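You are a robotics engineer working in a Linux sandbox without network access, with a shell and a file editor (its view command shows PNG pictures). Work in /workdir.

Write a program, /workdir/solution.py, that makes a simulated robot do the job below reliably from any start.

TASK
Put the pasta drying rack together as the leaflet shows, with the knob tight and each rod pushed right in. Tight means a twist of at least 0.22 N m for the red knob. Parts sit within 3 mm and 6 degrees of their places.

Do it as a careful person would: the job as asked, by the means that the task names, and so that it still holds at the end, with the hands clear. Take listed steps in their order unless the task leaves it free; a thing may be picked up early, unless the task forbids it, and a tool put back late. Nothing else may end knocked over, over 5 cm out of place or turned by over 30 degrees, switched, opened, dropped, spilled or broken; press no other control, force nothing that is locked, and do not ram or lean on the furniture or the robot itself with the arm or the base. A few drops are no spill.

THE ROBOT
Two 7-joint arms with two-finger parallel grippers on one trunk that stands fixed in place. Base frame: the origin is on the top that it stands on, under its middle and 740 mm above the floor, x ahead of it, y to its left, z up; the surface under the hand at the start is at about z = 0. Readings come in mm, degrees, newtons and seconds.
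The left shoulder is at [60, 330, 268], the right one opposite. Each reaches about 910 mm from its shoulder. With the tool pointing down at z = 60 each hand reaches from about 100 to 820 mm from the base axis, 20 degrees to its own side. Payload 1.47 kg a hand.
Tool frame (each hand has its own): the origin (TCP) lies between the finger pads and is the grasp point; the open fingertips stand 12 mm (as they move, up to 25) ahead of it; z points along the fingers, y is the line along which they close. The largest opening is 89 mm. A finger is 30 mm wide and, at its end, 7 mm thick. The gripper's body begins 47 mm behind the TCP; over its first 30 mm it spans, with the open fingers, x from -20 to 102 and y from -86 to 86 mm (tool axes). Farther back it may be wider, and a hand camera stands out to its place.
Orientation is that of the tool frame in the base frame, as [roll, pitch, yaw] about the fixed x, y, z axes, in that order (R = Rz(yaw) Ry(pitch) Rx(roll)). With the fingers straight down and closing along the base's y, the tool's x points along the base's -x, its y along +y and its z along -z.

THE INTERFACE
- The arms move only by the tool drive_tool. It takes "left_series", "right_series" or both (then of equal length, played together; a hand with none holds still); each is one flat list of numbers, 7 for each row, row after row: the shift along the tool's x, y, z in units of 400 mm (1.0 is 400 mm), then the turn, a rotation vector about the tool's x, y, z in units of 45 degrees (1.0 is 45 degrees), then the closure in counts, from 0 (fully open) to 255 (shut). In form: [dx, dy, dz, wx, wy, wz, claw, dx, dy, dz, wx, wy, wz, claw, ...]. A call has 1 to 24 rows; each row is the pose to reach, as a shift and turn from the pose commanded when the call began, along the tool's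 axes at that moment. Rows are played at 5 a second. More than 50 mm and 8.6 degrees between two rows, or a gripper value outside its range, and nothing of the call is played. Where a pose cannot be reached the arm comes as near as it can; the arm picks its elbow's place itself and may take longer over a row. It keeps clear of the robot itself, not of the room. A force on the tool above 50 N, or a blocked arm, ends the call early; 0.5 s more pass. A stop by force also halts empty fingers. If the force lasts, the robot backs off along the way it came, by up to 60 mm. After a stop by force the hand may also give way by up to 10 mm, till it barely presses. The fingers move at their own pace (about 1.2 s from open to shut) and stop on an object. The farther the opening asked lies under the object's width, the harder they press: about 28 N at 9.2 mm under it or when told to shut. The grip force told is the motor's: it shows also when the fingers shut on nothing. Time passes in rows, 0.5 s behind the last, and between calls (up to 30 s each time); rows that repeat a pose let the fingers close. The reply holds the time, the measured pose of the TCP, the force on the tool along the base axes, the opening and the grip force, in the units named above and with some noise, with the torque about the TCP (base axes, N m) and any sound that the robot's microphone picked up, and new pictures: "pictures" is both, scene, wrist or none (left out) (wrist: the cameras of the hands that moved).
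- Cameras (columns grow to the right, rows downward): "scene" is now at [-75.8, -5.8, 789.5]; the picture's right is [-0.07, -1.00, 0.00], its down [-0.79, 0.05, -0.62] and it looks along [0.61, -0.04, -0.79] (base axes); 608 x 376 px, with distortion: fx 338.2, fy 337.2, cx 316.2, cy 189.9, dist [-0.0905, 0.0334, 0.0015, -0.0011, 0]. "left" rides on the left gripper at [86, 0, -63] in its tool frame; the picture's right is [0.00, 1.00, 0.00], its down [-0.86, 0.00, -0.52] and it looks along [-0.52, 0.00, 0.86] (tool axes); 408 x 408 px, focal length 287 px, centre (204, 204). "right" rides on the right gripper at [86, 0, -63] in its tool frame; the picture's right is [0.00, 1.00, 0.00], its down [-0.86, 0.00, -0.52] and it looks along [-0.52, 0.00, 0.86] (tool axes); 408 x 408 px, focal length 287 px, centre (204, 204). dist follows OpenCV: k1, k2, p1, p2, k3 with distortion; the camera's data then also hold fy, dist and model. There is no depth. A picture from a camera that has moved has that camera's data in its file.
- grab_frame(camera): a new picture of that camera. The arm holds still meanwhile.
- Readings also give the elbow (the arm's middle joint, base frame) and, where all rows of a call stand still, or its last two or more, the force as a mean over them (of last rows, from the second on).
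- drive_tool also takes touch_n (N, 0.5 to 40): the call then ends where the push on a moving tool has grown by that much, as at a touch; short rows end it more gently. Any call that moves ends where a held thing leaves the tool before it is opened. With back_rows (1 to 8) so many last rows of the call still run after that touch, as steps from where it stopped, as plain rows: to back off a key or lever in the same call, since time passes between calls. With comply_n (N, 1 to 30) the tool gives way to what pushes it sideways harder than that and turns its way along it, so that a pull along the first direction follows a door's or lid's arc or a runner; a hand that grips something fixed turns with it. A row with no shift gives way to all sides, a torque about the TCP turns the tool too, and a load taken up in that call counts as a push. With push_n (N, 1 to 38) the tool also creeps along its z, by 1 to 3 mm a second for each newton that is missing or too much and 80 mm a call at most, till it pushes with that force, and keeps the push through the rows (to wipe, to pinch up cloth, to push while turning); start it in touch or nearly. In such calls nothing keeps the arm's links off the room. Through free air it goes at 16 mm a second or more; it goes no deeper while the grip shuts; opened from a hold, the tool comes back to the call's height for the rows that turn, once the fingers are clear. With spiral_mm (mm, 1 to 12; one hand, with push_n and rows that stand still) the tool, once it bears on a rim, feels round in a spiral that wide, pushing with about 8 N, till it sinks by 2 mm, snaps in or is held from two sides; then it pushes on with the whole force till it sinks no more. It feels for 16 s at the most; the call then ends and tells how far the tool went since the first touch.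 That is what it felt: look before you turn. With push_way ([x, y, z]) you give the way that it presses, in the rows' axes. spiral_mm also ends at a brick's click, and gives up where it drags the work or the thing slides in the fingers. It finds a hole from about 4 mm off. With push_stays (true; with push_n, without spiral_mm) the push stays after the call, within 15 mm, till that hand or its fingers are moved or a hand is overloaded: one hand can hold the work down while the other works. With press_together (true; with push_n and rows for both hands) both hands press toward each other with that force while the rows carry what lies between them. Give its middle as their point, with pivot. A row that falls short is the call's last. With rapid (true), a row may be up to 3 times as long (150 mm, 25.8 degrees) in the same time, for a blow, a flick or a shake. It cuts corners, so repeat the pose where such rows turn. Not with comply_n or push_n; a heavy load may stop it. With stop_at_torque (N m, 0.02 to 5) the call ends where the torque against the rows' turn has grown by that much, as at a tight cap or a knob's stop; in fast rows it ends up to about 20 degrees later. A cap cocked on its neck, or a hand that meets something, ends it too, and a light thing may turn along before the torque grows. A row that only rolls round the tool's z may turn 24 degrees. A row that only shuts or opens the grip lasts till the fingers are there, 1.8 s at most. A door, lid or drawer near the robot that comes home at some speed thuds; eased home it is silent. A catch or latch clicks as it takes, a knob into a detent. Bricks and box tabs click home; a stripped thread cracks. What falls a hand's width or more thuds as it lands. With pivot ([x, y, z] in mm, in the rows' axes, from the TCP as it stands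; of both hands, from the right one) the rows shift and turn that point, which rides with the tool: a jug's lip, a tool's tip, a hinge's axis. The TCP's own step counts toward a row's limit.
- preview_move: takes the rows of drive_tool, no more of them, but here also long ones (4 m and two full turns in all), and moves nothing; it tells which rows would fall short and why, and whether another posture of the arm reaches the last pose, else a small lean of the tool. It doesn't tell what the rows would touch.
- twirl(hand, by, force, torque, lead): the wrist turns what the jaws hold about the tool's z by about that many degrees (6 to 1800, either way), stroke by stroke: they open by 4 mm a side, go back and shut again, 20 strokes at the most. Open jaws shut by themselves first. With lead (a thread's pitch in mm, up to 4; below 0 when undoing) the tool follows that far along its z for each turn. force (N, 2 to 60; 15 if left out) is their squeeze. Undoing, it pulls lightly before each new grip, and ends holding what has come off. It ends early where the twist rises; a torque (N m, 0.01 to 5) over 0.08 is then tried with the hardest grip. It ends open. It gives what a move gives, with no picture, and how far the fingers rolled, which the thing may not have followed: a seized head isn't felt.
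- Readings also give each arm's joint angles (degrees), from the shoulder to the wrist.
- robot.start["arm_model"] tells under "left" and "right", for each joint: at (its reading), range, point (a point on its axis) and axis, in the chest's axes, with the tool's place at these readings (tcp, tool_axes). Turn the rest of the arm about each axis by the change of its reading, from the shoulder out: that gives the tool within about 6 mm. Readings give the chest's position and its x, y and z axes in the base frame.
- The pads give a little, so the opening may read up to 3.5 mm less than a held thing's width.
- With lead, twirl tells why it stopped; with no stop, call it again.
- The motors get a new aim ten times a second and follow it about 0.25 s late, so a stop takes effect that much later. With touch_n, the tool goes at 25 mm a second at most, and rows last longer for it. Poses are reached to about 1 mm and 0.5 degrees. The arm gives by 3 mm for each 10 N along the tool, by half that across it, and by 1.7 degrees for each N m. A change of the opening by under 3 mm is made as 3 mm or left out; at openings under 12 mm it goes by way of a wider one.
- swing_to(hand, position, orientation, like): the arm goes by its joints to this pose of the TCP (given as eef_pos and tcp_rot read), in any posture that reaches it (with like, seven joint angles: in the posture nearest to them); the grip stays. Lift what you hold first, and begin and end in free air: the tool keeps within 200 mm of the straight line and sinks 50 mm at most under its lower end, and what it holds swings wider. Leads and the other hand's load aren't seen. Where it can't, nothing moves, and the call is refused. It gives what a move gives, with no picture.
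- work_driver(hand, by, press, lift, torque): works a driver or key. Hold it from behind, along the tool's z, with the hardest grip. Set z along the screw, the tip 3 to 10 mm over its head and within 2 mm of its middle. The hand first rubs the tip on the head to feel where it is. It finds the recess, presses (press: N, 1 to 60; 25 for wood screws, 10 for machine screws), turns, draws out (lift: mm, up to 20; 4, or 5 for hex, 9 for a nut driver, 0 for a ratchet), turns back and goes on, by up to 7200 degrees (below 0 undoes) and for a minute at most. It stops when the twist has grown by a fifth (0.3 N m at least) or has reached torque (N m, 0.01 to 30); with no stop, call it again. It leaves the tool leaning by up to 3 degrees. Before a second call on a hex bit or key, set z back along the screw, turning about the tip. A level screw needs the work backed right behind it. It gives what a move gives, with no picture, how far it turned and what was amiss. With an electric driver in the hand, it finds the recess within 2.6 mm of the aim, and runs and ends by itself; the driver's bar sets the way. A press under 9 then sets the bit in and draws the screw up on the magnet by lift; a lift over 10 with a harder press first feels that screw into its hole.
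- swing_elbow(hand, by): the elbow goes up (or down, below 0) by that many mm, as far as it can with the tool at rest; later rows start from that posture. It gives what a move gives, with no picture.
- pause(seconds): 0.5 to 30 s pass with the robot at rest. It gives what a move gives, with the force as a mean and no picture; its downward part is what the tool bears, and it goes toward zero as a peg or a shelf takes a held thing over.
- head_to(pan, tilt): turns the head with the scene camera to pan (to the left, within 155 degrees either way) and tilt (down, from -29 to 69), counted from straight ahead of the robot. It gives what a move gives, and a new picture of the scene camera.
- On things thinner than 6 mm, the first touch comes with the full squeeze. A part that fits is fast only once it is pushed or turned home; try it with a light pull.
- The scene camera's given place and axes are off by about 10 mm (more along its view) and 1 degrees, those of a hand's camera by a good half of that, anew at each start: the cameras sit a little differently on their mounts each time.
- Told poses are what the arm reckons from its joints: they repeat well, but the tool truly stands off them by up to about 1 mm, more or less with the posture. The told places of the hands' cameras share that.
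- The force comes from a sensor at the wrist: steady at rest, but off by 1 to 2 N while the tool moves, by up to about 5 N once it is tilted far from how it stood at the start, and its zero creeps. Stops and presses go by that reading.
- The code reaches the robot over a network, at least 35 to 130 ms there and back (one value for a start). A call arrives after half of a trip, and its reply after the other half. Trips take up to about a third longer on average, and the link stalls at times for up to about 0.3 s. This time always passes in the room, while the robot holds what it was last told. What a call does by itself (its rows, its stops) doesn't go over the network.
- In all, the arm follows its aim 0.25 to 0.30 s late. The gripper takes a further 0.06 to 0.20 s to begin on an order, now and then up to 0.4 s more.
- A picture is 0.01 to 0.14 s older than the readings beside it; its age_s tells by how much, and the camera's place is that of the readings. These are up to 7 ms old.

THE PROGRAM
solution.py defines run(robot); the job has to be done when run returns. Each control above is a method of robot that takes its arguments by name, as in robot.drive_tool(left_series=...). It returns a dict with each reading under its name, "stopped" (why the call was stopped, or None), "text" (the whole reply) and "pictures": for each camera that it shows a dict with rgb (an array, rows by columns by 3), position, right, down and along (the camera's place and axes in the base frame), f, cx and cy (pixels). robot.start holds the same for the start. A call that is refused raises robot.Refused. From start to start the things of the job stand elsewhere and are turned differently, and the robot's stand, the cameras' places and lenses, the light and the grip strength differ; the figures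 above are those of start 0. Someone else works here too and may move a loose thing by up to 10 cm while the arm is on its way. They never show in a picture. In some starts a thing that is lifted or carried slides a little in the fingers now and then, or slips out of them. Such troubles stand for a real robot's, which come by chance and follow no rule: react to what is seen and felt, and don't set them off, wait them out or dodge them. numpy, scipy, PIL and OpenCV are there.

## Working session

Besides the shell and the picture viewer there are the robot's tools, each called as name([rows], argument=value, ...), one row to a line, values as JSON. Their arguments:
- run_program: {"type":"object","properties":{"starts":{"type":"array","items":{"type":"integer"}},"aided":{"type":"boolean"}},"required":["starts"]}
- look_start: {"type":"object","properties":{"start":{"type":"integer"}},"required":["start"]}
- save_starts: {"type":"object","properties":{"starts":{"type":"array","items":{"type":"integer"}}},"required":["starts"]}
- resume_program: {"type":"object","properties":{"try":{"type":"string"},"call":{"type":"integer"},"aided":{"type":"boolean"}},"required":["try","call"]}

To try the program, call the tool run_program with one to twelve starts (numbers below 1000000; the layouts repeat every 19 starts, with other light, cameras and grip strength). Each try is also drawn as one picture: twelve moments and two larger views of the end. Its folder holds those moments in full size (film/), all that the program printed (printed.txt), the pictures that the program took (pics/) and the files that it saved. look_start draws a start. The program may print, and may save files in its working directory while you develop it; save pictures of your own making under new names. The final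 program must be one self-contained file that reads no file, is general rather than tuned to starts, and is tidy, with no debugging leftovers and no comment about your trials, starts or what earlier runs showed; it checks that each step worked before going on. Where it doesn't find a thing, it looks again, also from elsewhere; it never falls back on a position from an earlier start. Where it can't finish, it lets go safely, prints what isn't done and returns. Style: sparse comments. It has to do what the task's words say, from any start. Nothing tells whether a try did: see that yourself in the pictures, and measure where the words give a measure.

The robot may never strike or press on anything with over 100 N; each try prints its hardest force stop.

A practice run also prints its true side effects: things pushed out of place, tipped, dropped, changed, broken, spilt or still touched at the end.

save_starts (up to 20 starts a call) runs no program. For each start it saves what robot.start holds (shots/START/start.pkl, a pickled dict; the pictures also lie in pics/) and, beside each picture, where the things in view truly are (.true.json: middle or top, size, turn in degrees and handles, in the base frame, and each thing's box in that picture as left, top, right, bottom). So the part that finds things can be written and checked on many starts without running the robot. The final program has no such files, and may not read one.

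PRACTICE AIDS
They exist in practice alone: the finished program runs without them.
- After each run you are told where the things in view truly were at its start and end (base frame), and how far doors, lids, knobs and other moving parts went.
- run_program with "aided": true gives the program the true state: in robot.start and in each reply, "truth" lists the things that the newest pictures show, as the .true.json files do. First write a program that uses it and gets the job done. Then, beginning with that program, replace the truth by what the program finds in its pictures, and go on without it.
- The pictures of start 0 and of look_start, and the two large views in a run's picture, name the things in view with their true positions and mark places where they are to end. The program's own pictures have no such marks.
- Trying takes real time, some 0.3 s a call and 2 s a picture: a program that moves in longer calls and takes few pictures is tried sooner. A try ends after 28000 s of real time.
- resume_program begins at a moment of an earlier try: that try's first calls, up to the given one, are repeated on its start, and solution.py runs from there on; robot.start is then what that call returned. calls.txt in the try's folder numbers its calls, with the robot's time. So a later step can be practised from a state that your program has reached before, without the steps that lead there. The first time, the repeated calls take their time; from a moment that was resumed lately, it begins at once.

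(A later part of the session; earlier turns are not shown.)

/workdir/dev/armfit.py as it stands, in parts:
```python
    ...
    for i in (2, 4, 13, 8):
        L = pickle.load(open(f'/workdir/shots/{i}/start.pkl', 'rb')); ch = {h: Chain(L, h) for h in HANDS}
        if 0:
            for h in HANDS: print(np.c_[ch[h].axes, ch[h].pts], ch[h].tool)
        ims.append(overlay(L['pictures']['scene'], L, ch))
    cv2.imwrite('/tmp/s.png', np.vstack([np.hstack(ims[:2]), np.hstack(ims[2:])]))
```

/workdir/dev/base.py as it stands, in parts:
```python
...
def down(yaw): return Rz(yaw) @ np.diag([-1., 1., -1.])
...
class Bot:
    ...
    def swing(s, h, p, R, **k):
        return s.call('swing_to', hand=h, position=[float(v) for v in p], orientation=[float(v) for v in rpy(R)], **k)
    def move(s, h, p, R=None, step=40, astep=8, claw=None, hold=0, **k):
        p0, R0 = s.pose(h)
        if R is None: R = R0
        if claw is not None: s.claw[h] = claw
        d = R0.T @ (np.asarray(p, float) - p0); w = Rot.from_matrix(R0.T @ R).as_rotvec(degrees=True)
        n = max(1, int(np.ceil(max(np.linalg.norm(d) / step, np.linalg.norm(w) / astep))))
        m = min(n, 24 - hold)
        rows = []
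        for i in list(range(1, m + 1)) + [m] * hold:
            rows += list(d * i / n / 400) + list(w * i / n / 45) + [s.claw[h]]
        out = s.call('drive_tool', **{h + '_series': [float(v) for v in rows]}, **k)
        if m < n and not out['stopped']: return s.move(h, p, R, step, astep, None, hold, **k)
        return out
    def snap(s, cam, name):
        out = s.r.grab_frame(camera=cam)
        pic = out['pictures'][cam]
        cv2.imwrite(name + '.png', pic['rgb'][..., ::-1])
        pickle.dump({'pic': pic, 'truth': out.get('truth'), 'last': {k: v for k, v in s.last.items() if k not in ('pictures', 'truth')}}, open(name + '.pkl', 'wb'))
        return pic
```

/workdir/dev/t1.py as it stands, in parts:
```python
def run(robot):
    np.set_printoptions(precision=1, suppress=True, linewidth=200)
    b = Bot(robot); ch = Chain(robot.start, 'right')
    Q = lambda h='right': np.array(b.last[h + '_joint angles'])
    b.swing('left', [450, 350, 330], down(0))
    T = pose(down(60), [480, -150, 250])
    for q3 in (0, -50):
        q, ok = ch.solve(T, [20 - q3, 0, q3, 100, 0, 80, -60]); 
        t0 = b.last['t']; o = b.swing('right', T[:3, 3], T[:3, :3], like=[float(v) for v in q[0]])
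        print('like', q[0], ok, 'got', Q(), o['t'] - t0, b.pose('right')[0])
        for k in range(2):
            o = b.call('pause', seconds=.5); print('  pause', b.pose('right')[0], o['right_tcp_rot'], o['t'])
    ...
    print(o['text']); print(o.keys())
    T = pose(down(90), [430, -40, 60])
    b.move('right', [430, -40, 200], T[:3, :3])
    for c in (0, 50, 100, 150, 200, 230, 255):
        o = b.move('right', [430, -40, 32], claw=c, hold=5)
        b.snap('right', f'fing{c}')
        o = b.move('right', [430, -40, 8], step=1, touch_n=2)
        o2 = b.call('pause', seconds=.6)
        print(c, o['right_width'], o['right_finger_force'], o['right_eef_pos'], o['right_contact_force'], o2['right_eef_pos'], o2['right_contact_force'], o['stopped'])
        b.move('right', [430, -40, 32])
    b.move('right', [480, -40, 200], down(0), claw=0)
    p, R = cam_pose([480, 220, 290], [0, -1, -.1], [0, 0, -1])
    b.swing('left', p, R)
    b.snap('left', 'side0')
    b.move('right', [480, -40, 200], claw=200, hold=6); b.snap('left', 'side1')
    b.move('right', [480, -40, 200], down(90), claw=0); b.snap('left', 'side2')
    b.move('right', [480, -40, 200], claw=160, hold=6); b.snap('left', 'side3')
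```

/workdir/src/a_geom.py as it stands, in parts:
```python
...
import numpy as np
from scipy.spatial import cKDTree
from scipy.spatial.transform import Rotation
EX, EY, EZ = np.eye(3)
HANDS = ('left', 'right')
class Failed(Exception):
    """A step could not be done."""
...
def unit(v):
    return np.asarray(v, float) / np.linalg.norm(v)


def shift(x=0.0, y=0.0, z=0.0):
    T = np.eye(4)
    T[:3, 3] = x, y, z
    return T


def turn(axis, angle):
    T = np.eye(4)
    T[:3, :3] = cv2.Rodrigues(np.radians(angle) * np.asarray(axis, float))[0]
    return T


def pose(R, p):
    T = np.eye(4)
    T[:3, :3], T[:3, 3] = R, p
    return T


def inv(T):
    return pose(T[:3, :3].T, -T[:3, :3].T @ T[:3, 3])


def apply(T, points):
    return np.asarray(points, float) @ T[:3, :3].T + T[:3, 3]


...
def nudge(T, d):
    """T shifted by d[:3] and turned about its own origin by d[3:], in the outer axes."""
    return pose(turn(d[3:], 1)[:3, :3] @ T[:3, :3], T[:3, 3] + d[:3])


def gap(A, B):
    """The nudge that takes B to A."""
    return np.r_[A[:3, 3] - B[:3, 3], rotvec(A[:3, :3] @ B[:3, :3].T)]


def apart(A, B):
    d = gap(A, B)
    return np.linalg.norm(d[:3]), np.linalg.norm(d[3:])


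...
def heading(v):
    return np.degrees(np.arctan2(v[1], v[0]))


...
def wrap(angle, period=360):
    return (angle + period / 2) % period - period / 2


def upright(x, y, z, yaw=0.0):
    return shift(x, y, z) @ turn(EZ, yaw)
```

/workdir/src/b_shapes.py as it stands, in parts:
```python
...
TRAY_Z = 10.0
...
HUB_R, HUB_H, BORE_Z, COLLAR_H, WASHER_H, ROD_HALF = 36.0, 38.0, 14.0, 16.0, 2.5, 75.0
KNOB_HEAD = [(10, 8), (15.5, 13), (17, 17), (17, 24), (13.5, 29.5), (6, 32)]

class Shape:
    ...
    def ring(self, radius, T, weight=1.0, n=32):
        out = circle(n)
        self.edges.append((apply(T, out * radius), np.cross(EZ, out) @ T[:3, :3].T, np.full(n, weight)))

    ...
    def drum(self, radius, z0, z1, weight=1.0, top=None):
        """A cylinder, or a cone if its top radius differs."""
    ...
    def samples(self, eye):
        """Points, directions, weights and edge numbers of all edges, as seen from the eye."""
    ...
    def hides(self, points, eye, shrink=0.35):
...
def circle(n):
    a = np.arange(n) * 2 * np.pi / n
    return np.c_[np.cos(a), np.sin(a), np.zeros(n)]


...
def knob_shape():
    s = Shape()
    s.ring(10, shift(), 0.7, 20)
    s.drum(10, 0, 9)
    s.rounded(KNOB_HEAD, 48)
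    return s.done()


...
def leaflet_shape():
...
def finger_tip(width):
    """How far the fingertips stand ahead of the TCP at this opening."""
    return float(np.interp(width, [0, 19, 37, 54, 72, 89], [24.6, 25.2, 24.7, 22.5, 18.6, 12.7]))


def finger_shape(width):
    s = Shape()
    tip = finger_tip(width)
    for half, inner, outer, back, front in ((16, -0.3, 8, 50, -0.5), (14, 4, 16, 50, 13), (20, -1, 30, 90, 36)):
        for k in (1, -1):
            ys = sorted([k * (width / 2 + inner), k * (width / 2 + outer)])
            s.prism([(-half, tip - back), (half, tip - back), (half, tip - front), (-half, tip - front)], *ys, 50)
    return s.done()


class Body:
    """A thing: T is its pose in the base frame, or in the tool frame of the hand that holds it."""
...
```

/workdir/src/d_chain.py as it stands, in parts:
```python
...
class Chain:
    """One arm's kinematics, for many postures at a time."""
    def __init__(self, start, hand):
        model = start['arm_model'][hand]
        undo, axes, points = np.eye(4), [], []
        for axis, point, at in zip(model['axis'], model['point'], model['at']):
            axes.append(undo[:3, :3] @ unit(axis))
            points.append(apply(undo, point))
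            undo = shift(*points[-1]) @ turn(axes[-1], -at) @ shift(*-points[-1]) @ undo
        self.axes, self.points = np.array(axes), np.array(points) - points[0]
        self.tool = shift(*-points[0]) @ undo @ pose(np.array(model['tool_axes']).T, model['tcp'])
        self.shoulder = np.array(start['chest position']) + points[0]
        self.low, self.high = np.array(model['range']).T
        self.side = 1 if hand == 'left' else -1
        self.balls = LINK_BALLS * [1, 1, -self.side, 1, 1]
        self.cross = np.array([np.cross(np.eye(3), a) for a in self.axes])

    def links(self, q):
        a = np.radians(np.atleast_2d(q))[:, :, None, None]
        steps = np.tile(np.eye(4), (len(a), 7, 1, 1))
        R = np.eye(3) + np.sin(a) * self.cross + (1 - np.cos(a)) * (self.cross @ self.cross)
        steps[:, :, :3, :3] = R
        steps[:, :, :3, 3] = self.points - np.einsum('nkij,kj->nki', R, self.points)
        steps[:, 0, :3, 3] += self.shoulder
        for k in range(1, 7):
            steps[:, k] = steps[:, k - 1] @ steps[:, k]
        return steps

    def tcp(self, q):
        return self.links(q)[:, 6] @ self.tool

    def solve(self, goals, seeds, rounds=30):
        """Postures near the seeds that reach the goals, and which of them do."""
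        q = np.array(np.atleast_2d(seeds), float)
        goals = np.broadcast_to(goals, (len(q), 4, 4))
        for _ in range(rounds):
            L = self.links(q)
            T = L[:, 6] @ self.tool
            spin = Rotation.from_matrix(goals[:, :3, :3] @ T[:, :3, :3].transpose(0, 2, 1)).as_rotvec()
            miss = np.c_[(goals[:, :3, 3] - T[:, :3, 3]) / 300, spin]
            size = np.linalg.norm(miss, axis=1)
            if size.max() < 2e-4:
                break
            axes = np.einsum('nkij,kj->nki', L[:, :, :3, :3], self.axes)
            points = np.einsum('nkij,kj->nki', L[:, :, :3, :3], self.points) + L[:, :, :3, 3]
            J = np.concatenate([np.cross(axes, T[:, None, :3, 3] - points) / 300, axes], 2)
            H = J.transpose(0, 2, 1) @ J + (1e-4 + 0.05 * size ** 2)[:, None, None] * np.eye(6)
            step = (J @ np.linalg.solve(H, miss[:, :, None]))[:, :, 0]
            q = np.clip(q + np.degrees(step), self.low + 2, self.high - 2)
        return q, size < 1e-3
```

View /tmp/s.png

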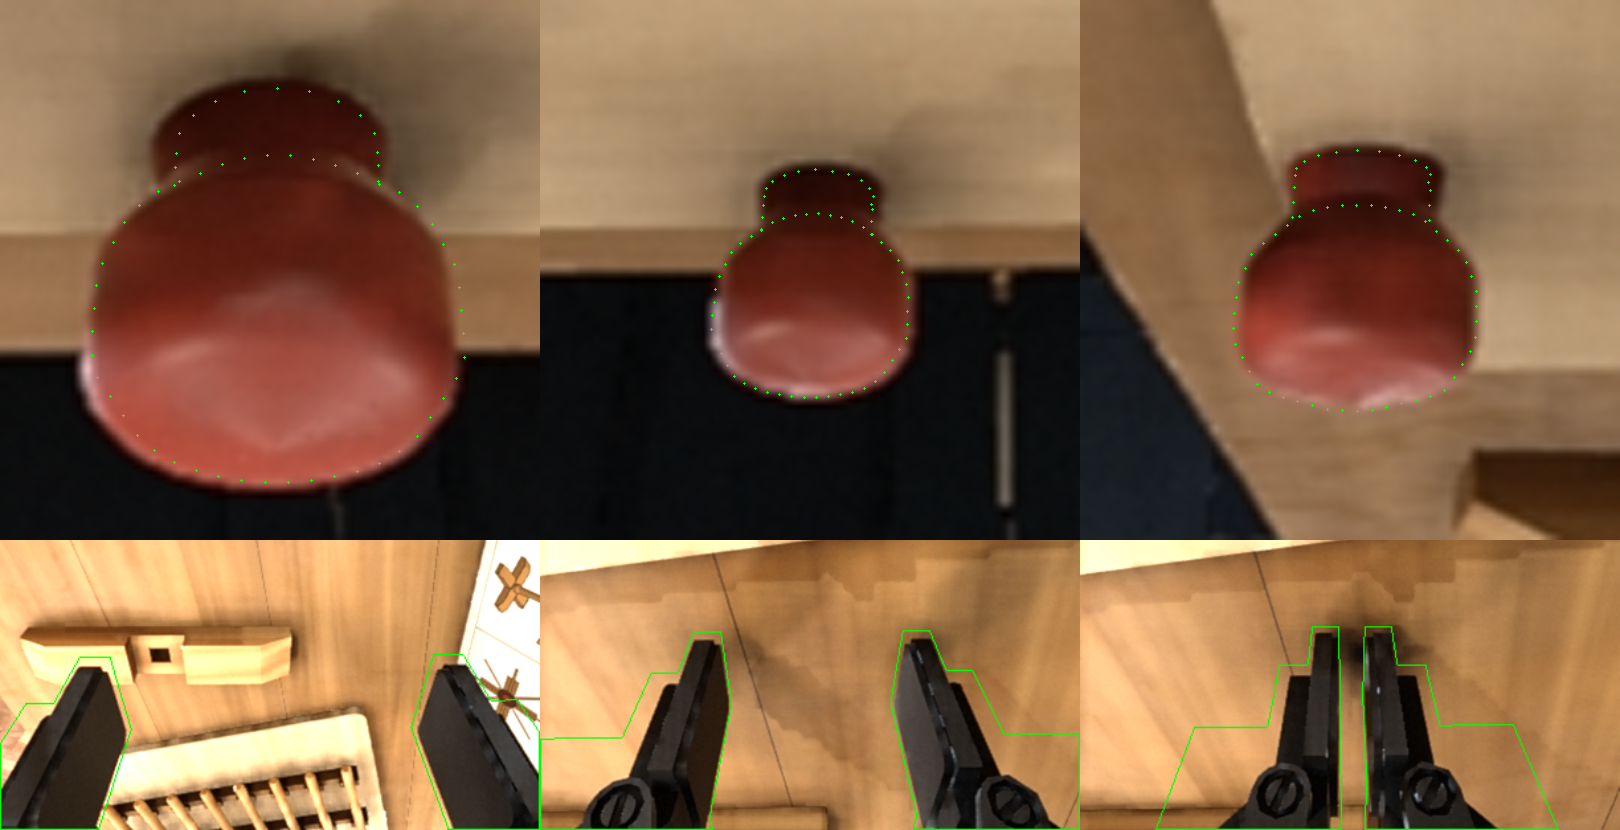

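```bash
cd /workdir && python3 - <<'EOF'
s=open('src/b_shapes.py').read()
s=s.replace("KNOB_HEAD = [(10, 8), (15.5, 13), (17, 17), (17, 24), (13.5, 29.5), (6, 32)]","KNOB_HEAD = [(10.5, 9.5), (16, 15.5), (17, 25), (13.5, 30), (6, 32)]")
s=s.replace("    s.ring(10, shift(), 0.7, 20)\n    s.drum(10, 0, 9)","    s.ring(11.2, shift(), 1.0, 24)\n    s.drum(11, 0, 7)\n    s.drum(10, 6, 11, 0)")
s=s.replace("((16, -0.3, 8, 50, -0.5), (14, 4, 16, 50, 13), (20, -1, 30, 90, 36))","((16, 0, 7.5, 50, -0.3), (13, 4, 14.5, 50, 13), (16, 0, 24, 90, 44))")
open('src/b_shapes.py','w').write(s)
EOF
cat > src/c_vision.py <<'EOF'
# ---------------------------------------------------------------- seeing

class View:
    """A picture with its camera's pose, and where the robot stood when it was taken."""

    def __init__(self, picture, camera, hand, tools, screens, balls):
        self.rgb = np.asarray(picture['rgb'])
        self.camera, self.hand, self.tools, self.screens, self.balls = camera, hand, tools, screens, balls
        self.focal = np.array([picture['f'], picture.get('fy', picture['f'])])
        self.centre = np.array([picture['cx'], picture['cy']]) - 0.5
        self.dist = np.array(picture.get('dist', np.zeros(5)), float)
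        self.size = np.array(self.rgb.shape[1::-1])
        image = cv2.GaussianBlur(self.rgb.astype(np.float32), (0, 0), 0.65)
        self.gx, self.gy = cv2.Scharr(image, -1, 1, 0) / 32, cv2.Scharr(image, -1, 0, 1) / 32
        self.light = cv2.GaussianBlur(image.mean(2), (0, 0), 1.5) + 30
        grain = np.dstack([(self.gx ** 2 - self.gy ** 2).sum(2), 2 * (self.gx * self.gy).sum(2)])
        grain = cv2.GaussianBlur(grain, (0, 0), 0.6)
        # Edge direction as a doubled angle; the length nears 1 on any clear edge.
        self.grain = grain / (np.linalg.norm(grain, axis=2) + (0.05 * self.light) ** 2)[:, :, None]

    def project(self, points, camera=None):
        """Pixels of the points, and which of them fall inside the picture."""
        q = apply(inv(self.camera if camera is None else camera), points)
        xy = q[..., :2] / np.maximum(q[..., 2:], 1)
        r2 = (xy ** 2).sum(-1, keepdims=True)
        if self.dist.any():
            k1, k2, p1, p2, _ = self.dist
            skew = 2 * xy.prod(-1, keepdims=True) * [p1, p2] + (r2 + 2 * xy ** 2) * [p2, p1]
            xy = xy * (1 + k1 * r2 + k2 * r2 ** 2) + skew
        uv = self.centre + self.focal * xy
        return uv, (q[..., 2] > 20) & (r2[..., 0] < 2.5) & (uv > 3).all(-1) & (uv < self.size - 4).all(-1)

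    def hidden(self, points, bodies, eye):
        hidden = np.zeros(len(points), bool)
        rays = points - eye
        length = np.linalg.norm(rays, axis=1)
        rays = rays / length[:, None]

        def crossed(centre, radius):
            along = np.clip(rays @ (centre - eye), 0, length)
            return np.linalg.norm(eye + along[:, None] * rays - centre, axis=1) < radius

        for shape, T in self.screens + [(b.shape, b.at(self.tools)) for b in bodies]:
            near = ~hidden & crossed(apply(T, shape.middle), shape.radius)
            if near.any():
                hidden[near] = shape.hides(apply(inv(T), points[near]), apply(inv(T), eye))
        for ball in self.balls:
            if self.project(ball[:3])[1] or np.linalg.norm(ball[:3] - eye) < 8 * ball[3]:
                hidden |= crossed(ball[:3], ball[3])
        return hidden

    def edges(self, body, scenery, camera=None):
        """The body's edge samples that can be seen and told apart: points, directions, weights, numbers."""
        camera = self.camera if camera is None else camera
        T = body.at(self.tools)
        points, ways, weights, numbers = body.shape.samples(apply(inv(T), camera[:3, 3]))
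        points, ways = apply(T, points), ways @ T[:3, :3].T
        uv, keep = self.project(points, camera)
        tangents = self.project(points + ways, camera)[0] - uv
        scale = np.linalg.norm(tangents, axis=1)
        keep &= scale > 0.2 * np.median(scale)
        keep[keep] = ~self.hidden(points[keep], [body] + [b for b in scenery if b is not body], camera[:3, 3])
        k = np.flatnonzero(keep)
        t = tangents[k] / scale[k, None]
        offsets = uv[k][:, None] - uv[k]
        across = np.abs(offsets[..., 0] * t[:, 1, None] - offsets[..., 1] * t[:, 0, None])
        twin = (across < 2.2) & (np.abs(offsets).max(2) < 5) & (np.abs(t @ t.T) > 0.9) & (numbers[k][:, None] != numbers[k])
        return points[k], ways[k], weights[k] * np.where(twin.any(1), 0.15, 1), numbers[k]

    def nearest_edges(self, uv, tangents, reach):
        """For each sample: how far along its normal the picture's edge lies, and how clear that is."""
        normals = tangents[:, ::-1] * [-1, 1]
        steps = np.arange(-reach - 0.5, reach + 0.6, 0.5)
        gx = gy = 0
        for aside in (-1.2, 0, 1.2):
            at = ((uv + aside * tangents)[:, None] + steps[:, None] * normals[:, None]).astype(np.float32)
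            gx = gx + cv2.remap(self.gx, at, None, cv2.INTER_CUBIC) / 3
            gy = gy + cv2.remap(self.gy, at, None, cv2.INTER_CUBIC) / 3
        across = np.linalg.norm(gx * normals[:, 0, None, None] + gy * normals[:, 1, None, None], axis=2)
        along = np.linalg.norm(gx * tangents[:, 0, None, None] + gy * tangents[:, 1, None, None], axis=2)
        light = cv2.remap(self.light, uv[:, None].astype(np.float32), None, cv2.INTER_LINEAR)
        contrast = (np.maximum(across - along, 0) / np.maximum(light, 30))[:, 1:-1]
        peak = (across[:, 1:-1] >= across[:, :-2]) & (across[:, 1:-1] > across[:, 2:])
        clear = peak * contrast ** 2 / (contrast ** 2 + 0.03 ** 2)
        best = (clear * contrast ** 0.3 * np.exp(-(steps[1:-1] / reach) ** 2)).argmax(1)
        rows = np.arange(len(best))
        a, b, c = (across[rows, best + k] for k in range(3))
        fine = np.clip(0.25 * (a - c) / np.minimum(a - 2 * b + c, -1e-6), -0.5, 0.5)
        return steps[best + 1] + fine, clear[rows, best]

    def match(self, body, scenery, reach, camera=None):
        """Pixel offsets of the body's edges, their clarity and weights, and their slopes against a shift of the point."""
        camera = self.camera if camera is None else camera
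        points, ways, weights, numbers = self.edges(body, scenery, camera)
        if len(points) < 4:
            return None
        uv = self.project(points, camera)[0]
        tangents = self.project(points + 0.1 * ways, camera)[0] - uv
        tangents /= np.linalg.norm(tangents, axis=1)[:, None]
        offsets, clear = self.nearest_edges(uv, tangents, reach)
        normals = tangents[:, ::-1] * [-1, 1]
        slopes = np.column_stack([((self.project(points + 0.1 * e, camera)[0] - uv) * normals).sum(1) / 0.1 for e in np.eye(3)])
        return points, offsets, clear, weights, numbers, slopes

    def colours(self, points, scenery):
        uv, keep = self.project(points)
        keep[keep] = ~self.hidden(points[keep], scenery, self.camera[:3, 3])
        u, v = np.round(uv[keep]).astype(int).T
        return self.rgb[v, u].astype(float)


def pivot_of(body):
    return np.zeros(3) if body.hand else body.T[:3, 3].copy()


def swung(T, d, pivot):
    return shift(*(pivot + d[:3])) @ turn(d[3:], 1) @ shift(*-pivot) @ T


def twist_rows(slopes, arms, R):
    """Slopes against a shift and a turn, both given in the axes R."""
    return np.c_[slopes @ R, np.radians(np.cross(arms, slopes)) @ R]


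def support(views, body, scenery, cameras=None):
    """The share of the body's visible edges that the pictures show, and how much edge is visible."""
    found = total = 0.0
    for k, view in enumerate(views):
        seen = view.match(body, scenery, 2, None if cameras is None else cameras[k])
        if seen:
            _, offsets, clear, weights, _, _ = seen
            found += (weights * clear * np.exp(-offsets ** 2)).sum()
            total += weights.sum()
    return found / (total + 4), total


def fit(views, doubts, scenery, slacks=None, reaches=(4, 3, 2, 2), priors=None, mounts=None):
    """Moves the bodies in doubts (body: six deviations) till their edges lie on the pictures' edges.

    A slack (mm, degrees) lets a view's camera stand off its told pose. With mounts (hand: camera
    in the tool frame) those are corrected too. Returns each body's support."""
    bodies = list(doubts)
    priors = [b.T if priors is None else priors.get(b, b.T) for b in bodies]
    pivots = [np.zeros(3) if b.hand else T[:3, 3] for b, T in zip(bodies, priors)]
    slacks = [(0.3, 0.06)] * len(views) if slacks is None else slacks
    spread = np.concatenate([doubts[b] for b in bodies] + [np.repeat(s, 3) for s in slacks] + [np.repeat((8, 1), 3)] * 2)
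    state = np.zeros((len(spread) // 6, 6))
    for k, body in enumerate(bodies):
        state[k] = gap(body.T @ inv(priors[k]) @ shift(*pivots[k]), shift(*pivots[k]))

    def cameras():
        return [nudge(v.camera if mounts is None else v.tools[v.hand] @ nudge(mounts[v.hand], state[HANDS.index(v.hand) - 2]),
                      state[len(bodies) + j]) for j, v in enumerate(views)]

    for reach in reaches:
        rows, offsets, weights, groups = [], [], [], []
        for j, (view, camera) in enumerate(zip(views, cameras())):
            for k, body in enumerate(bodies):
                seen = view.match(body, scenery, reach, camera)
                if seen is None:
                    continue
                points, offset, clear, weight, numbers, slopes = seen
                outer = view.tools[body.hand] if body.hand else np.eye(4)
                J = np.zeros((len(points),) + state.shape)
                J[:, k] = twist_rows(slopes, points - apply(outer, pivots[k] + state[k, :3]), outer[:3, :3])
                J[:, len(bodies) + j] = -twist_rows(slopes, points - camera[:3, 3], np.eye(3))
                if mounts is not None:
                    J[:, HANDS.index(view.hand) - 2] = -twist_rows(slopes, points - camera[:3, 3], view.tools[view.hand][:3, :3])
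                rows.append(J.reshape(len(points), -1))
                offsets.append(offset)
                weights.append(clear * weight)
                groups.append(numbers + 1000 * len(groups))
        if not rows:
            break
        J, offsets, weights = np.concatenate(rows), np.concatenate(offsets), np.concatenate(weights)
        groups = np.unique(np.concatenate(groups), return_inverse=True)[1]
        member = np.eye(groups.max() + 1)[groups].T
        step, scale = np.zeros(state.size), reach / 4
        for _ in range(4):
            w = weights / (1 + ((offsets - J @ step) / scale) ** 2) ** 1.5 / scale ** 2
            # Each edge as a whole may seem shifted by a fraction of a pixel.
            shared, shared_offset = member @ (J * w[:, None]), member @ (w * offsets)
            share = 1 / (member @ w + 1 / 0.2 ** 2)
            H = J.T @ (J * w[:, None]) - shared.T @ (shared * share[:, None]) + np.diag(spread ** -2.0)
            step = np.linalg.solve(H, J.T @ (w * offsets) - shared.T @ (share * shared_offset) - state.ravel() / spread ** 2)
        state += step.reshape(-1, 6)
        for k, body in enumerate(bodies):
            body.T = swung(priors[k], state[k], pivots[k])
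    found = {body: support(views, body, scenery, cameras())[0] for body in bodies}
    if mounts is not None:
        for k, hand in enumerate(HANDS):
            mounts[hand] = nudge(mounts[hand], state[k - 2])
    return found


def hunt(views, body, doubt, scenery, tries=3000, keep=4):
    """Poses within the doubt whose edges run roughly along edges in the pictures, best first."""
    rng = np.random.default_rng(1)
    pivot, doubt = pivot_of(body), np.asarray(doubt, float)
    outlines = []
    for view in views:
        points, ways, weights, _ = view.edges(body, scenery)
        k = rng.permutation(len(points))[:110]
        outer = view.tools[body.hand] if body.hand else np.eye(4)
        if len(k) > 3:
            outlines.append((view, inv(outer) @ view.camera, apply(inv(outer), points[k]) - pivot, ways[k] @ outer[:3, :3], weights[k]))
    if not outlines:
        return [body.T]

    def rate(moves, blur):
        R = Rotation.from_rotvec(moves[:, 3:], degrees=True).as_matrix().transpose(0, 2, 1)
        total = -0.01 * ((moves / doubt) ** 2).sum(1) * sum(o[4].sum() for o in outlines) / 6
        for view, camera, points, ways, weights in outlines:
            moved = points @ R + (pivot + moves[:, :3])[:, None]
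            uv = view.project(moved, camera)[0]
            t = view.project(moved + ways @ R, camera)[0] - uv
            grain = cv2.remap(cv2.GaussianBlur(view.grain, (0, 0), blur), uv.astype(np.float32), None, cv2.INTER_LINEAR)
            agree = (grain[..., 0] * (t[..., 1] ** 2 - t[..., 0] ** 2) - 2 * grain[..., 1] * t.prod(-1)) / ((t ** 2).sum(-1) + 1e-9)
            total += np.maximum(agree, -0.1) @ weights
        return total

    def distinct(moves, scores, n):
        lever = np.r_[np.ones(3), np.full(3, np.radians(body.shape.radius) / 2)]
        chosen = []
        for k in np.argsort(-scores)[:400]:
            if len(chosen) < n and all(np.linalg.norm((moves[k] - m) * lever) > 2.5 for m in chosen):
                chosen.append(moves[k])
        return np.array(chosen)

    moves = rng.uniform(-1.8, 1.8, (tries, 6)) * doubt
    moves[0] = 0
    moves = distinct(moves, rate(moves, 2.5), 24)
    for blur, shrink in ((2.0, 0.35), (1.3, 0.18), (0.8, 0.08)):
        cloud = moves[:, None] + rng.normal(size=(len(moves), 50, 6)) * doubt * shrink * (np.arange(50) > 0)[:, None]
        scores = rate(cloud.reshape(-1, 6), blur).reshape(len(moves), -1)
        moves, scores = cloud[np.arange(len(moves)), scores.argmax(1)], scores.max(1)
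    return [swung(body.T, d, pivot) for d in distinct(moves, scores, keep)]


def locate(views, body, doubt, scenery, slacks=None, tries=3000):
    """Searches the body's doubt and leaves it at the best fitting pose. Returns the support."""
    prior, results = body.T, []
    for start in [prior] + hunt(views, body, doubt, scenery, tries):
        body.T = start
        score = fit(views, {body: doubt}, scenery, slacks, (3, 2, 2), {body: prior})[body]
        results.append((score, body.T))
    score, body.T = max(results, key=lambda r: r[0])
    return score


class Ground:
    """The views' edges laid flat on a grid at any height, to search the table for shapes."""

    def __init__(self, views, middle, half, cell, scenery):
        self.views, self.cell, self.levels = views, cell, {}
        span = np.arange(-half, half + 1, cell)
        self.xy = np.dstack(np.meshgrid(middle[0] + span, middle[1] + span, indexing='ij'))
        coarse = np.dstack([self.xy[::4, ::4], np.full(self.xy[::4, ::4].shape[:2], 25.0)])
        self.open = []
        for view in views:
            hidden = view.hidden(coarse.reshape(-1, 3), scenery, view.camera[:3, 3]).reshape(coarse.shape[:2])
            self.open.append(cv2.resize(1 - cv2.dilate(hidden.astype(np.uint8), np.ones((3, 3))), self.xy.shape[:2]))

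    def level(self, z):
        if z not in self.levels:
            points = np.dstack([self.xy, np.full(self.xy.shape[:2], z)])
            total, count = np.zeros(self.xy.shape, np.float32), 1e-9
            for view, free in zip(self.views, self.open):
                uv, inside = view.project(points)
                grain = cv2.remap(view.grain, uv.astype(np.float32), None, cv2.INTER_LINEAR)
                angle = np.arctan2(grain[..., 1], grain[..., 0]) / 2
                normal = np.dstack([np.cos(angle), np.sin(angle)])
                dx, dy = np.gradient(uv, axis=0), np.gradient(uv, axis=1)
                angle = 2 * np.arctan2((normal * dy).sum(2), (normal * dx).sum(2))
                weight = inside * free * np.abs(dx[..., 0] * dy[..., 1] - dx[..., 1] * dy[..., 0])
                total += np.dstack([np.cos(angle), np.sin(angle)]) * (weight * np.linalg.norm(grain, axis=2))[..., None]
                count = count + weight
            self.levels[z] = cv2.GaussianBlur((total / count[..., None]).astype(np.float32), (0, 0), 0.8)
        return self.levels[z]

    def scan(self, shape, rest, period, keep):
        """The best places for the shape lying as in rest, turned about the vertical: (score, pose)."""
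        eye = apply(inv(rest), [0, 0, 3000])
        points, ways, weights, numbers = shape.samples(eye)
        seen = ~shape.hides(points, eye)
        points, ways = apply(rest, points), ways @ rest[:3, :3].T
        seen &= (weights > 0.55) & (np.abs(ways[:, 2]) < 0.6)
        points, ways, numbers = points[seen], ways[seen], numbers[seen]
        weights = np.bincount(numbers)[numbers] ** -0.3
        heights = np.round(points[:, 2] / 6) * 6
        pad = int(np.linalg.norm(points[:, :2], axis=1).max() / self.cell) + 2
        best, best_yaw = np.full(self.xy.shape[:2], -1.0), np.zeros(self.xy.shape[:2])
        layers = {z: np.pad(self.level(z), ((pad, pad), (pad, pad), (0, 0))).transpose(2, 0, 1).copy() for z in set(heights)}
        n = len(self.xy)
        for yaw in np.linspace(0, period, max(1, int(np.radians(period) * pad / 1.6)), False):
            cells = np.round(apply(turn(EZ, yaw), points)[:, :2] / self.cell).astype(int) + pad
            angle = 2 * (np.arctan2(ways[:, 1], ways[:, 0]) + np.radians(yaw + 90))
            score = np.zeros((n, n), np.float32)
            for (i, j), z, a, w in zip(cells, heights, angle, weights / weights.sum()):
                for layer, factor in zip(layers[z], (np.cos(a), np.sin(a))):
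                    cv2.scaleAdd(layer[i:i + n, j:j + n], w * factor, score, score)
            best_yaw[score > best] = yaw
            best = np.maximum(best, score)
        i, j = np.nonzero(best >= cv2.dilate(best, np.ones((9, 9))))
        order = np.argsort(-best[i, j])[:keep]
        return [(best[a, b], upright(*self.xy[a, b], 0, best_yaw[a, b]) @ rest) for a, b in zip(i[order], j[order])]


EOF
cat > src/e_arm.py <<'EOF'
# ---------------------------------------------------------------- the arms

OPEN = 88.8
HAND_CAMERA = shift(86.2, 0, -63.5) @ turn(EY, -31.2) @ turn(EZ, 90)


def gripper_balls(width):
    """Balls (x, y, z, radius) in the tool frame; the last nine stand for all but the fingers."""
    tip, balls = finger_tip(width), []
    for k in (1, -1):
        balls += [(x, k * (width / 2 + 3.5), tip - z, 4.5) for x in (-11, -4, 4, 11) for z in (4.5, 12)]
        balls += [(x, k * (width / 2 + 7), tip - z, 8) for x in (-7.5, 7.5) for z in (21, 33)]
        balls += [(0, k * (width / 2 + 14), tip - 52, 17)]
    balls += [(0, k * (width / 2 + 20), -68, 22) for k in (1, -1)] + [(0, k * 18, -69, 22) for k in (1, -1)]
    return np.array(balls + [(0, -14, -108, 42), (0, 14, -108, 42), (0, 0, -145, 42), (86, 0, -74, 24), (64, 0, -104, 18)])


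class Arm:
    def __init__(self, cell, hand):
        self.cell, self.hand = cell, hand
        self.chain = Chain(cell.state, hand)
        self.claw = 0

    def read(self, name):
        return np.array(self.cell.state[f'{self.hand}_{name}'], float)

    @property
    def T(self):
        return pose(Rotation.from_euler('xyz', self.read('tcp_rot'), degrees=True).as_matrix(), self.read('eef_pos'))

    @property
    def q(self):
        return self.read('joint angles')

    @property
    def width(self):
        return float(self.read('width'))

    @property
    def force(self):
        return self.read('contact_force')

    @property
    def other(self):
        return self.cell.arms[HANDS[self.hand == 'left']]

    @property
    def load(self):
        return next((b for b in self.cell.bodies if b.hand == self.hand), None)

    # -------- room to move

    def balls(self, q, width=None, load=None):
        """Centres (posture, ball, xyz) and radii of the arm, its gripper and its load."""
        L = self.chain.links(q)
        links = L[:, self.chain.balls[:, 0].astype(int)]
        arm = np.einsum('nkij,kj->nki', links[..., :3, :3], self.chain.balls[:, 1:4]) + links[..., :3, 3]
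        tool = gripper_balls(self.width if width is None else width)
        if load is not None:
            points = apply(load.T, load.shape.skin)
            points = points[np.unique(np.round(points / 9), axis=0, return_index=True)[1]]
            tool = np.r_[tool, np.c_[points, np.full(len(points), 2.0)]]
        T = L[:, 6] @ self.chain.tool
        hand = tool[:, :3] @ T[:, :3, :3].transpose(0, 2, 1) + T[:, None, :3, 3]
        return np.concatenate([arm, hand], 1), np.r_[self.chain.balls[:, 4], tool[:, 3]]

    def room(self, skip=(), width=None, load=None, other=True, floor=0.0):
        """A function that gives each posture's least distance from the things, the table and the other arm."""
        tools = self.cell.tools
        things = [b for b in self.cell.bodies if b.hand != self.hand and b not in skip and (other or not b.hand)]
        tree = cKDTree(np.concatenate([apply(b.at(tools), b.shape.skin) for b in things] + [MAST]))
        centres, radii = self.other.balls(self.other.q)
        far = np.c_[centres[0], radii] if other else np.array([[0, 0, 1e4, 0]])

        def clearance(q):
            centres, radii = self.balls(q, width, load)
            free = np.minimum(tree.query(centres, distance_upper_bound=110)[0], centres[..., 2] - floor) - radii
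            square = (centres ** 2).sum(2)[..., None] - 2 * centres @ far[:, :3].T + (far[:, :3] ** 2).sum(1)
            robot = (np.sqrt(np.maximum(square, 0)) - far[:, 3]).min(2) - radii
            return np.minimum(np.minimum(free, robot - 10).min(1), 50)
        return clearance

    def seeds(self, T):
        chain = self.chain
        aim = -chain.side * heading(T[:3, 3] - 200 * T[:3, 2] - chain.shoulder)
        shapes = [(0, 15, 0), (70, -25, -60), (120, -45, -95), (-25, 35, 30), (25, 30, -35)]
        return np.array([self.q] + [(aim + a, b, c, 105, 0, 70, 0) for a, b, c in shapes])

    def postures(self, routes, costs, clearance, margin=8.0, travel=1.0):
        """For routes (lists of tool poses) the postures that follow them: (cost, route number, postures), best first."""
        routes = np.array(routes)
        q = np.concatenate([self.seeds(route[0]) for route in routes])
        number = np.repeat(np.arange(len(routes)), len(q) // len(routes))
        q = self.chain.solve(routes[number, 0], q, 14, True)[0]
        track, free = np.zeros((len(q), 0, 7)), np.full(len(q), 50.0)
        for k in range(routes.shape[1]):
            q, good = self.chain.solve(routes[number, k], q, 14)
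            good &= self.chain.slack(q) > 7
            if good.any():
                free[good] = np.minimum(free[good], clearance(q[good]))
            good &= free > margin
            track = np.concatenate([track, q[:, None]], 1)[good]
            q, number, free = q[good], number[good], free[good]
            if not good.any():
                return []
        strain = self.chain.strain(track.reshape(-1, 7)).reshape(len(q), -1).max(1)
        cost = np.asarray(costs, float)[number] + strain + 6 / (free - margin + 3)
        cost += travel * np.linalg.norm((track[:, 0] - self.q) * JOINT_WEIGHT, axis=1) / 150
        return [(cost[k], number[k], track[k]) for k in np.argsort(cost)]

    def path(self, goal, clearance):
        """Postures that lead to the goal by straight swings of the joints, or None."""
        ends = np.array([self.q, goal])
        end_room = clearance(ends)

        def free(a, b):
            centres = self.balls(np.linspace(a, b, 7))[0]
            q = np.linspace(a, b, int(np.linalg.norm(np.diff(centres, axis=0), axis=2).sum(0).max() / 10) + 3)
            away = np.linalg.norm((q[:, None] - ends) * JOINT_WEIGHT, axis=2)
            need = np.minimum((end_room - 1.5 + 0.8 * away).min(1), 22)
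            return all((clearance(q[k::4]) > need[k::4]).all() for k in range(min(4, len(q))))

        if free(*ends):
            return [goal]
        rng = np.random.default_rng(0)
        nodes = list(ends)
        for q in ends:
            T = self.chain.tcp(q)[0]
            outward = unit(np.r_[self.chain.shoulder[:2] - T[:2, 3], 0])
            goals = [shift(*(back * outward + up * EZ)) @ T for back, up in ((0, 60), (0, 140), (100, 0), (80, 100), (80, 240))]
            raised, good = self.chain.solve(np.array(goals + [T @ shift(z=-80)]), np.tile(q, (6, 1)))
            nodes += list(raised[good])
        for spread in (0, 15, 35):
            extra = np.array(nodes)[rng.integers(len(nodes), size=(2, 60))]
            share = rng.uniform(size=(60, 1))
            extra = extra[0] * share + extra[1] * (1 - share) + rng.normal(size=(60, 7)) * spread
            extra = extra[(self.chain.slack(extra) > 5) & (clearance(extra) > 30)]
            nodes += list(extra[:5 + spread])
            points = np.array(nodes)
            lengths = np.linalg.norm((points[:, None] - points) * JOINT_WEIGHT, axis=2) + 25
            proven = set()
            for _ in range(80):
                before = dijkstra(lengths, indices=1, return_predecessors=True)[1]
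                if before[0] < 0:
                    break
                order = [0]
                while order[-1] != 1:
                    order.append(before[order[-1]])
                for a, b in zip(order, order[1:]):
                    if (a, b) not in proven and not free(points[a], points[b]):
                        lengths[a, b] = lengths[b, a] = 0
                        break
                    proven.add((a, b))
                else:
                    return list(points[order[1:]])
        return None

    # -------- moving

    def swing(self, goal):
        """One straight swing of the joints, halved where the tool would stray too far for a single call."""
        places = self.chain.tcp(np.linspace(self.q, goal, 9))[:, :3, 3]
        stray = np.linalg.norm(places - np.linspace(places[0], places[-1], 9), axis=1).max()
        if stray > 130 or places[:, 2].min() < min(places[0, 2], places[-1, 2]) - 30:
            self.swing((self.q + goal) / 2)
            return self.swing(goal)
        T = self.chain.tcp(goal)[0]
        angles = Rotation.from_matrix(T[:3, :3]).as_euler('xyz', degrees=True)
        reply = self.cell.call('swing_to', hand=self.hand, position=T[:3, 3].tolist(), orientation=angles.tolist(), like=goal.tolist())
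        if reply['stopped']:
            raise Failed(f"the {self.hand} arm was stopped: {reply['stopped']}")

    def go(self, routes, costs=None, skip=(), margin=8.0, width=None):
        """Swings to the start of the best route that can be followed. Returns its number."""
        costs = np.zeros(len(routes)) if costs is None else costs
        options = self.postures(routes, costs, self.room(skip, width, self.load), margin)
        for _, number, track in options[:6]:
            way = self.path(track[0], self.room(load=self.load, floor=TRAY_Z))
            if way is not None:
                try:
                    for q in way:
                        self.swing(q)
                    return number
                except self.cell.robot.Refused:
                    continue
        raise Failed(f'the {self.hand} arm finds no way')

    def rows(self, goal, step, turn_step):
        d = gap(inv(self.T) @ goal, np.eye(4))
        n = max(1, int(np.ceil(max(np.linalg.norm(d[:3]) / step, np.linalg.norm(d[3:]) / turn_step))))
        return [[*(d[:3] * k / n / 400), *(d[3:] * k / n / 45), self.claw] for k in range(1, n + 1)]

    def play(self, rows, **options):
        return self.cell.call('drive_tool', **{f'{self.hand}_series': [float(v) for row in rows for v in row]}, **options)

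    def drive(self, goal, step=25.0, turn_step=7.0, **options):
        """Moves the tool straight to the goal. Returns why it stopped short, if it did."""
        for _ in range(12):
            rows = self.rows(goal, step, turn_step)
            stopped = self.play(rows[:24], **options)['stopped']
            if stopped or len(rows) <= 24:
                return stopped
        return 'it does not get there'

    def settle(self, goal, within=0.2):
        for _ in range(4):
            distance, angle = apart(goal, self.T)
            if distance < within and angle < 0.2:
                break
            self.drive(goal, 10, 4)

    def open_to(self, width):
        self.claw = int(round(np.clip(255 * (1 - width / OPEN), 0, 255)))
        self.play([[0] * 6 + [self.claw]] * 2)


JOINT_WEIGHT = np.array([1.0, 1.3, 0.8, 1.0, 0.6, 0.6, 0.35])
MAST = np.array([(x, y, z) for x in (-60, 0, 60) for y in (-50, 50) for z in range(0, 900, 30)], float)


class Cell:
    """The robot, its last readings and what is known of the things."""

    def __init__(self, robot):
        self.robot, self.state, self.bodies = robot, dict(robot.start), []
        self.arms = {hand: Arm(self, hand) for hand in HANDS}
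        self.mounts = {hand: HAND_CAMERA for hand in HANDS}

    def call(self, name, **arguments):
        reply = getattr(self.robot, name)(**arguments)
        self.state.update(reply)
        return reply

    @property
    def tools(self):
        return {hand: arm.T for hand, arm in self.arms.items()}

    def view(self, picture, hand=None):
        tools = self.tools
        screens = [(finger_shape(arm.width), tools[h]) for h, arm in self.arms.items()]
        balls = []
        for h, arm in self.arms.items():
            centres, radii = arm.balls(arm.q)
            if h != hand:
                balls += [ball for ball in np.c_[centres[0], radii] if ball[3] > 17.5]
        if hand:
            camera = tools[hand] @ self.mounts[hand]
        else:
            axes = Rotation.from_matrix(np.column_stack([picture[k] for k in ('right', 'down', 'along')]))
            camera = pose(axes.as_matrix(), picture['position'])
        return View(picture, camera, hand, tools, screens, balls)

    def look(self, camera):
        picture = self.call('grab_frame', camera=camera)['pictures'][camera]
        return self.view(picture, camera if camera in HANDS else None)


def gaze(target, distance, azimuth, tilt, roll=0.0):
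    """The tool pose whose camera looks at the target, heading along azimuth and tilted up from straight down."""
    camera = shift(*target) @ turn(EZ, azimuth) @ turn(EY, 180 - tilt) @ turn(EZ, 90 + roll) @ shift(z=-distance)
    return camera @ inv(HAND_CAMERA)


def from_above(x, y, z, yaw):
    """The tool pointing down, its camera looking towards the heading yaw."""
    return upright(x, y, z, yaw) @ turn(EY, 180)


EOF
python3 - <<'EOF'
s=open('/workdir/src/d_chain.py').read()
s=s.replace("def solve(self, goals, seeds, rounds=30):","def solve(self, goals, seeds, rounds=30, rolling=False):")
s=s.replace('''"""Postures near the seeds that reach the goals, and which of them do."""''','''"""Postures near the seeds that reach the goals, and which of them do; rolling lets joints pass their stops."""''')
s=s.replace("            q = np.clip(q + np.degrees(step), self.low + 2, self.high - 2)\n        return q, size < 1e-3\n","""            q += np.degrees(step)
            if rolling:
                q[:, ::2] = wrap(q[:, ::2])
            else:
                q = np.clip(q, self.low, self.high)
        return q, size < 1e-3

    def slack(self, q):
        return np.minimum(q - self.low, self.high - q).min(1)

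    def strain(self, q):
        \"\"\"Grows near the joints' stops, with a straight elbow or wrist, and with a twisted arm.\"\"\"
        straight = (np.maximum(55 - q[:, 3], 0) / 20) ** 2 + (np.maximum(25 - np.abs(q[:, 5]), 0) / 15) ** 2
        return 8 / self.slack(q) + straight + (q[:, 2] / 110) ** 2 + (q[:, 4] / 130) ** 2 + (np.maximum(np.abs(q[:, 1]) - 55, 0) / 25) ** 2
""")
open('/workdir/src/d_chain.py','w').write(s)
s=open('/workdir/src/a_geom.py').read()
s=s.replace("from scipy.spatial import cKDTree","from scipy.sparse.csgraph import dijkstra\nfrom scipy.spatial import cKDTree")
open('/workdir/src/a_geom.py','w').write(s)
EOF
cat > dev/lib.py <<'EOF'
"""from lib import *  : loads all of src into this namespace, with helpers for offline work"""
import glob, pickle, sys, json, time, os
for _f in sorted(glob.glob('/workdir/src/[a-y]_*.py')):
    exec(compile(open(_f).read(), _f, 'exec'))
np.set_printoptions(precision=2, suppress=True, linewidth=200)
class FakeRobot:
    class Refused(Exception): pass
    def __init__(s, start): s.start = start
def shot(i): return pickle.load(open(f'/workdir/shots/{i}/start.pkl', 'rb'))
def truth(i):
    seen = {}
    for c in ['scene', 'left', 'right']:
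        for t in json.load(open(f'/workdir/shots/{i}/pics/000_{c}.true.json'))['things']: seen[(t['name'], tuple(t['centre']))] = t
    return list(seen.values())
def paint(view, bodies, scenery=(), sc=2, camera=None):
    im = cv2.resize(np.ascontiguousarray(view.rgb[..., ::-1]), None, fx=sc, fy=sc, interpolation=cv2.INTER_CUBIC)
    for k, b in enumerate(bodies):
        P = view.edges(b, scenery, camera)[0]
        for p in (view.project(P, camera)[0] + .5) * sc - .5: cv2.circle(im, tuple(np.round(p * 8).astype(int)), 8, [(0, 255, 0), (255, 255, 0), (255, 0, 255), (0, 255, 255)][k % 4], -1, cv2.LINE_AA, 3)
    return im
def mosaic(ims, cols, out='/tmp/s.png'):
    h = max(i.shape[0] for i in ims); w = max(i.shape[1] for i in ims)
    W = np.zeros(((len(ims) + cols - 1) // cols * h, cols * w, 3), np.uint8)
    for k, im in enumerate(ims): W[k // cols * h:k // cols * h + im.shape[0], k % cols * w:k % cols * w + im.shape[1]] = im
    cv2.imwrite(out, W)
EOF
cat > dev/t_leaf.py <<'EOF'
from lib import *
print(HAND_CAMERA, gaze([0,0,0],100,0,31.2), from_above(0,0,0,0))
ims=[]; out={}
for i in range(19):
    t0=time.time(); st=shot(i); c=Cell(FakeRobot(st)); v=c.view(st['pictures']['scene'])
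    b=Body('leaflet',leaflet_shape())
    g=Ground([v],(350,0),500,8,[])
    res=[]
    for sc,T in g.scan(b.shape,np.eye(4),360,5):
        b.T=T; s=locate([v],b,[12,12,1,.1,.1,2],[],[(8,1)],600); res.append((s,sc,b.T))
    res.sort(key=lambda r:-r[0]); b.T=res[0][2]; out[i]=b.T
    print(i,[(round(float(r[0]),2),round(float(r[1]),2)) for r in res],b.T[:3,3],round(heading(b.T[:3,0]),1),round(time.time()-t0,1))
    ims.append(paint(v,[b],sc=1)[100:,100:520])
mosaic(ims,5); pickle.dump(out,open('/workdir/dev/leaf.pkl','wb'))
EOF
cd dev && python3 t_leaf.py
```

```text
[[  0.    -0.86  -0.52  86.2 ]
 [  1.     0.     0.     0.  ]
 [  0.    -0.52   0.86 -63.5 ]
 [  0.     0.     0.     1.  ]] [[-1.    0.   -0.   34.4 ]
 [-0.    1.    0.   -0.  ]
 [-0.   -0.   -1.   22.04]
 [ 0.    0.    0.    1.  ]] [[-1.  0.  0.  0.]
 [ 0.  1.  0.  0.]
 [-0.  0. -1.  0.]
 [ 0.  0.  0.  1.]]
0 [(0.73, 0.6), (0.54, 0.58), (0.36, 0.4), (0.29, 0.43), (0.24, 0.43)] [332.93  61.56   0.27] -1.2 1.5
1 [(0.77, 0.67), (0.28, 0.48), (0.28, 0.48), (0.22, 0.44), (0.2, 0.35)] [321.27   6.61   0.08] 1.7 1.5
2 [(0.71, 0.6), (0.29, 0.44), (0.28, 0.43), (0.27, 0.4), (0.24, 0.45)] [297.74 -25.57  -0.11] -1.2 1.5
3 [(0.71, 0.63), (0.38, 0.44), (0.37, 0.45), (0.25, 0.43), (0.2, 0.45)] [307.93  -8.45   0.11] 2.2 1.6
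4 [(0.75, 0.55), (0.3, 0.36), (0.28, 0.5), (0.24, 0.44), (0.21, 0.36)] [316.97 -96.27  -0.09] -0.7 1.6
5 [(0.72, 0.6), (0.36, 0.42), (0.35, 0.39), (0.35, 0.35), (0.23, 0.44)] [292.47  21.5    0.05] -0.5 1.6
6 [(0.72, 0.62), (0.35, 0.31), (0.35, 0.36), (0.26, 0.38), (0.25, 0.43)] [319.36  55.92  -0.04] -0.5 1.4
7 [(0.74, 0.56), (0.51, 0.53), (0.29, 0.4), (0.27, 0.41), (0.26, 0.45)] [325.51  -5.13  -0.12] 1.1 1.5
8 [(0.75, 0.59), (0.38, 0.48), (0.32, 0.44), (0.32, 0.46), (0.26, 0.43)] [317.37 -22.84  -0.05] 1.7 1.4
9 [(0.76, 0.65), (0.46, 0.37), (0.43, 0.39), (0.33, 0.38), (0.28, 0.47)] [309.57 -38.96   0.08] 0.4 1.3
10 [(0.8, 0.68), (0.56, 0.61), (0.34, 0.41), (0.33, 0.41), (0.23, 0.44)] [305.51  30.69   0.1 ] -2.5 1.4
11 [(0.79, 0.7), (0.59, 0.62), (0.32, 0.41), (0.26, 0.43), (0.23, 0.44)] [326.91  38.03   0.23] 2.2 1.5
12 [(0.74, 0.58), (0.3, 0.38), (0.29, 0.49), (0.24, 0.46), (0.23, 0.4)] [307.41  27.17   0.15] -5.7 1.5
13 [(0.87, 0.66), (0.55, 0.37), (0.41, 0.51), (0.35, 0.4), (0.21, 0.34)] [ 314.14 -193.59    0.17] 39.6 1.4
14 [(0.78, 0.68), (0.38, 0.45), (0.38, 0.41), (0.26, 0.49), (0.23, 0.4)] [306.55 -44.94   0.23] -2.9 1.5
15 [(0.5, 0.41), (0.3, 0.42), (0.29, 0.39), (0.27, 0.41), (0.18, 0.44)] [ 287.5  -240.58   -0.02] 179.4 1.4
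16 [(0.72, 0.56), (0.47, 0.51), (0.41, 0.4), (0.3, 0.5), (0.24, 0.41)] [283.4   26.99   0.24] -3.4 1.5
17 [(0.8, 0.63), (0.42, 0.46), (0.34, 0.41), (0.31, 0.37), (0.26, 0.45)] [325.32  18.22   0.02] 2.5 1.6
18 [(0.8, 0.69), (0.39, 0.4), (0.38, 0.52), (0.36, 0.4), (0.24, 0.52)] [307.54  -2.58   0.02] -2.3 1.5
```

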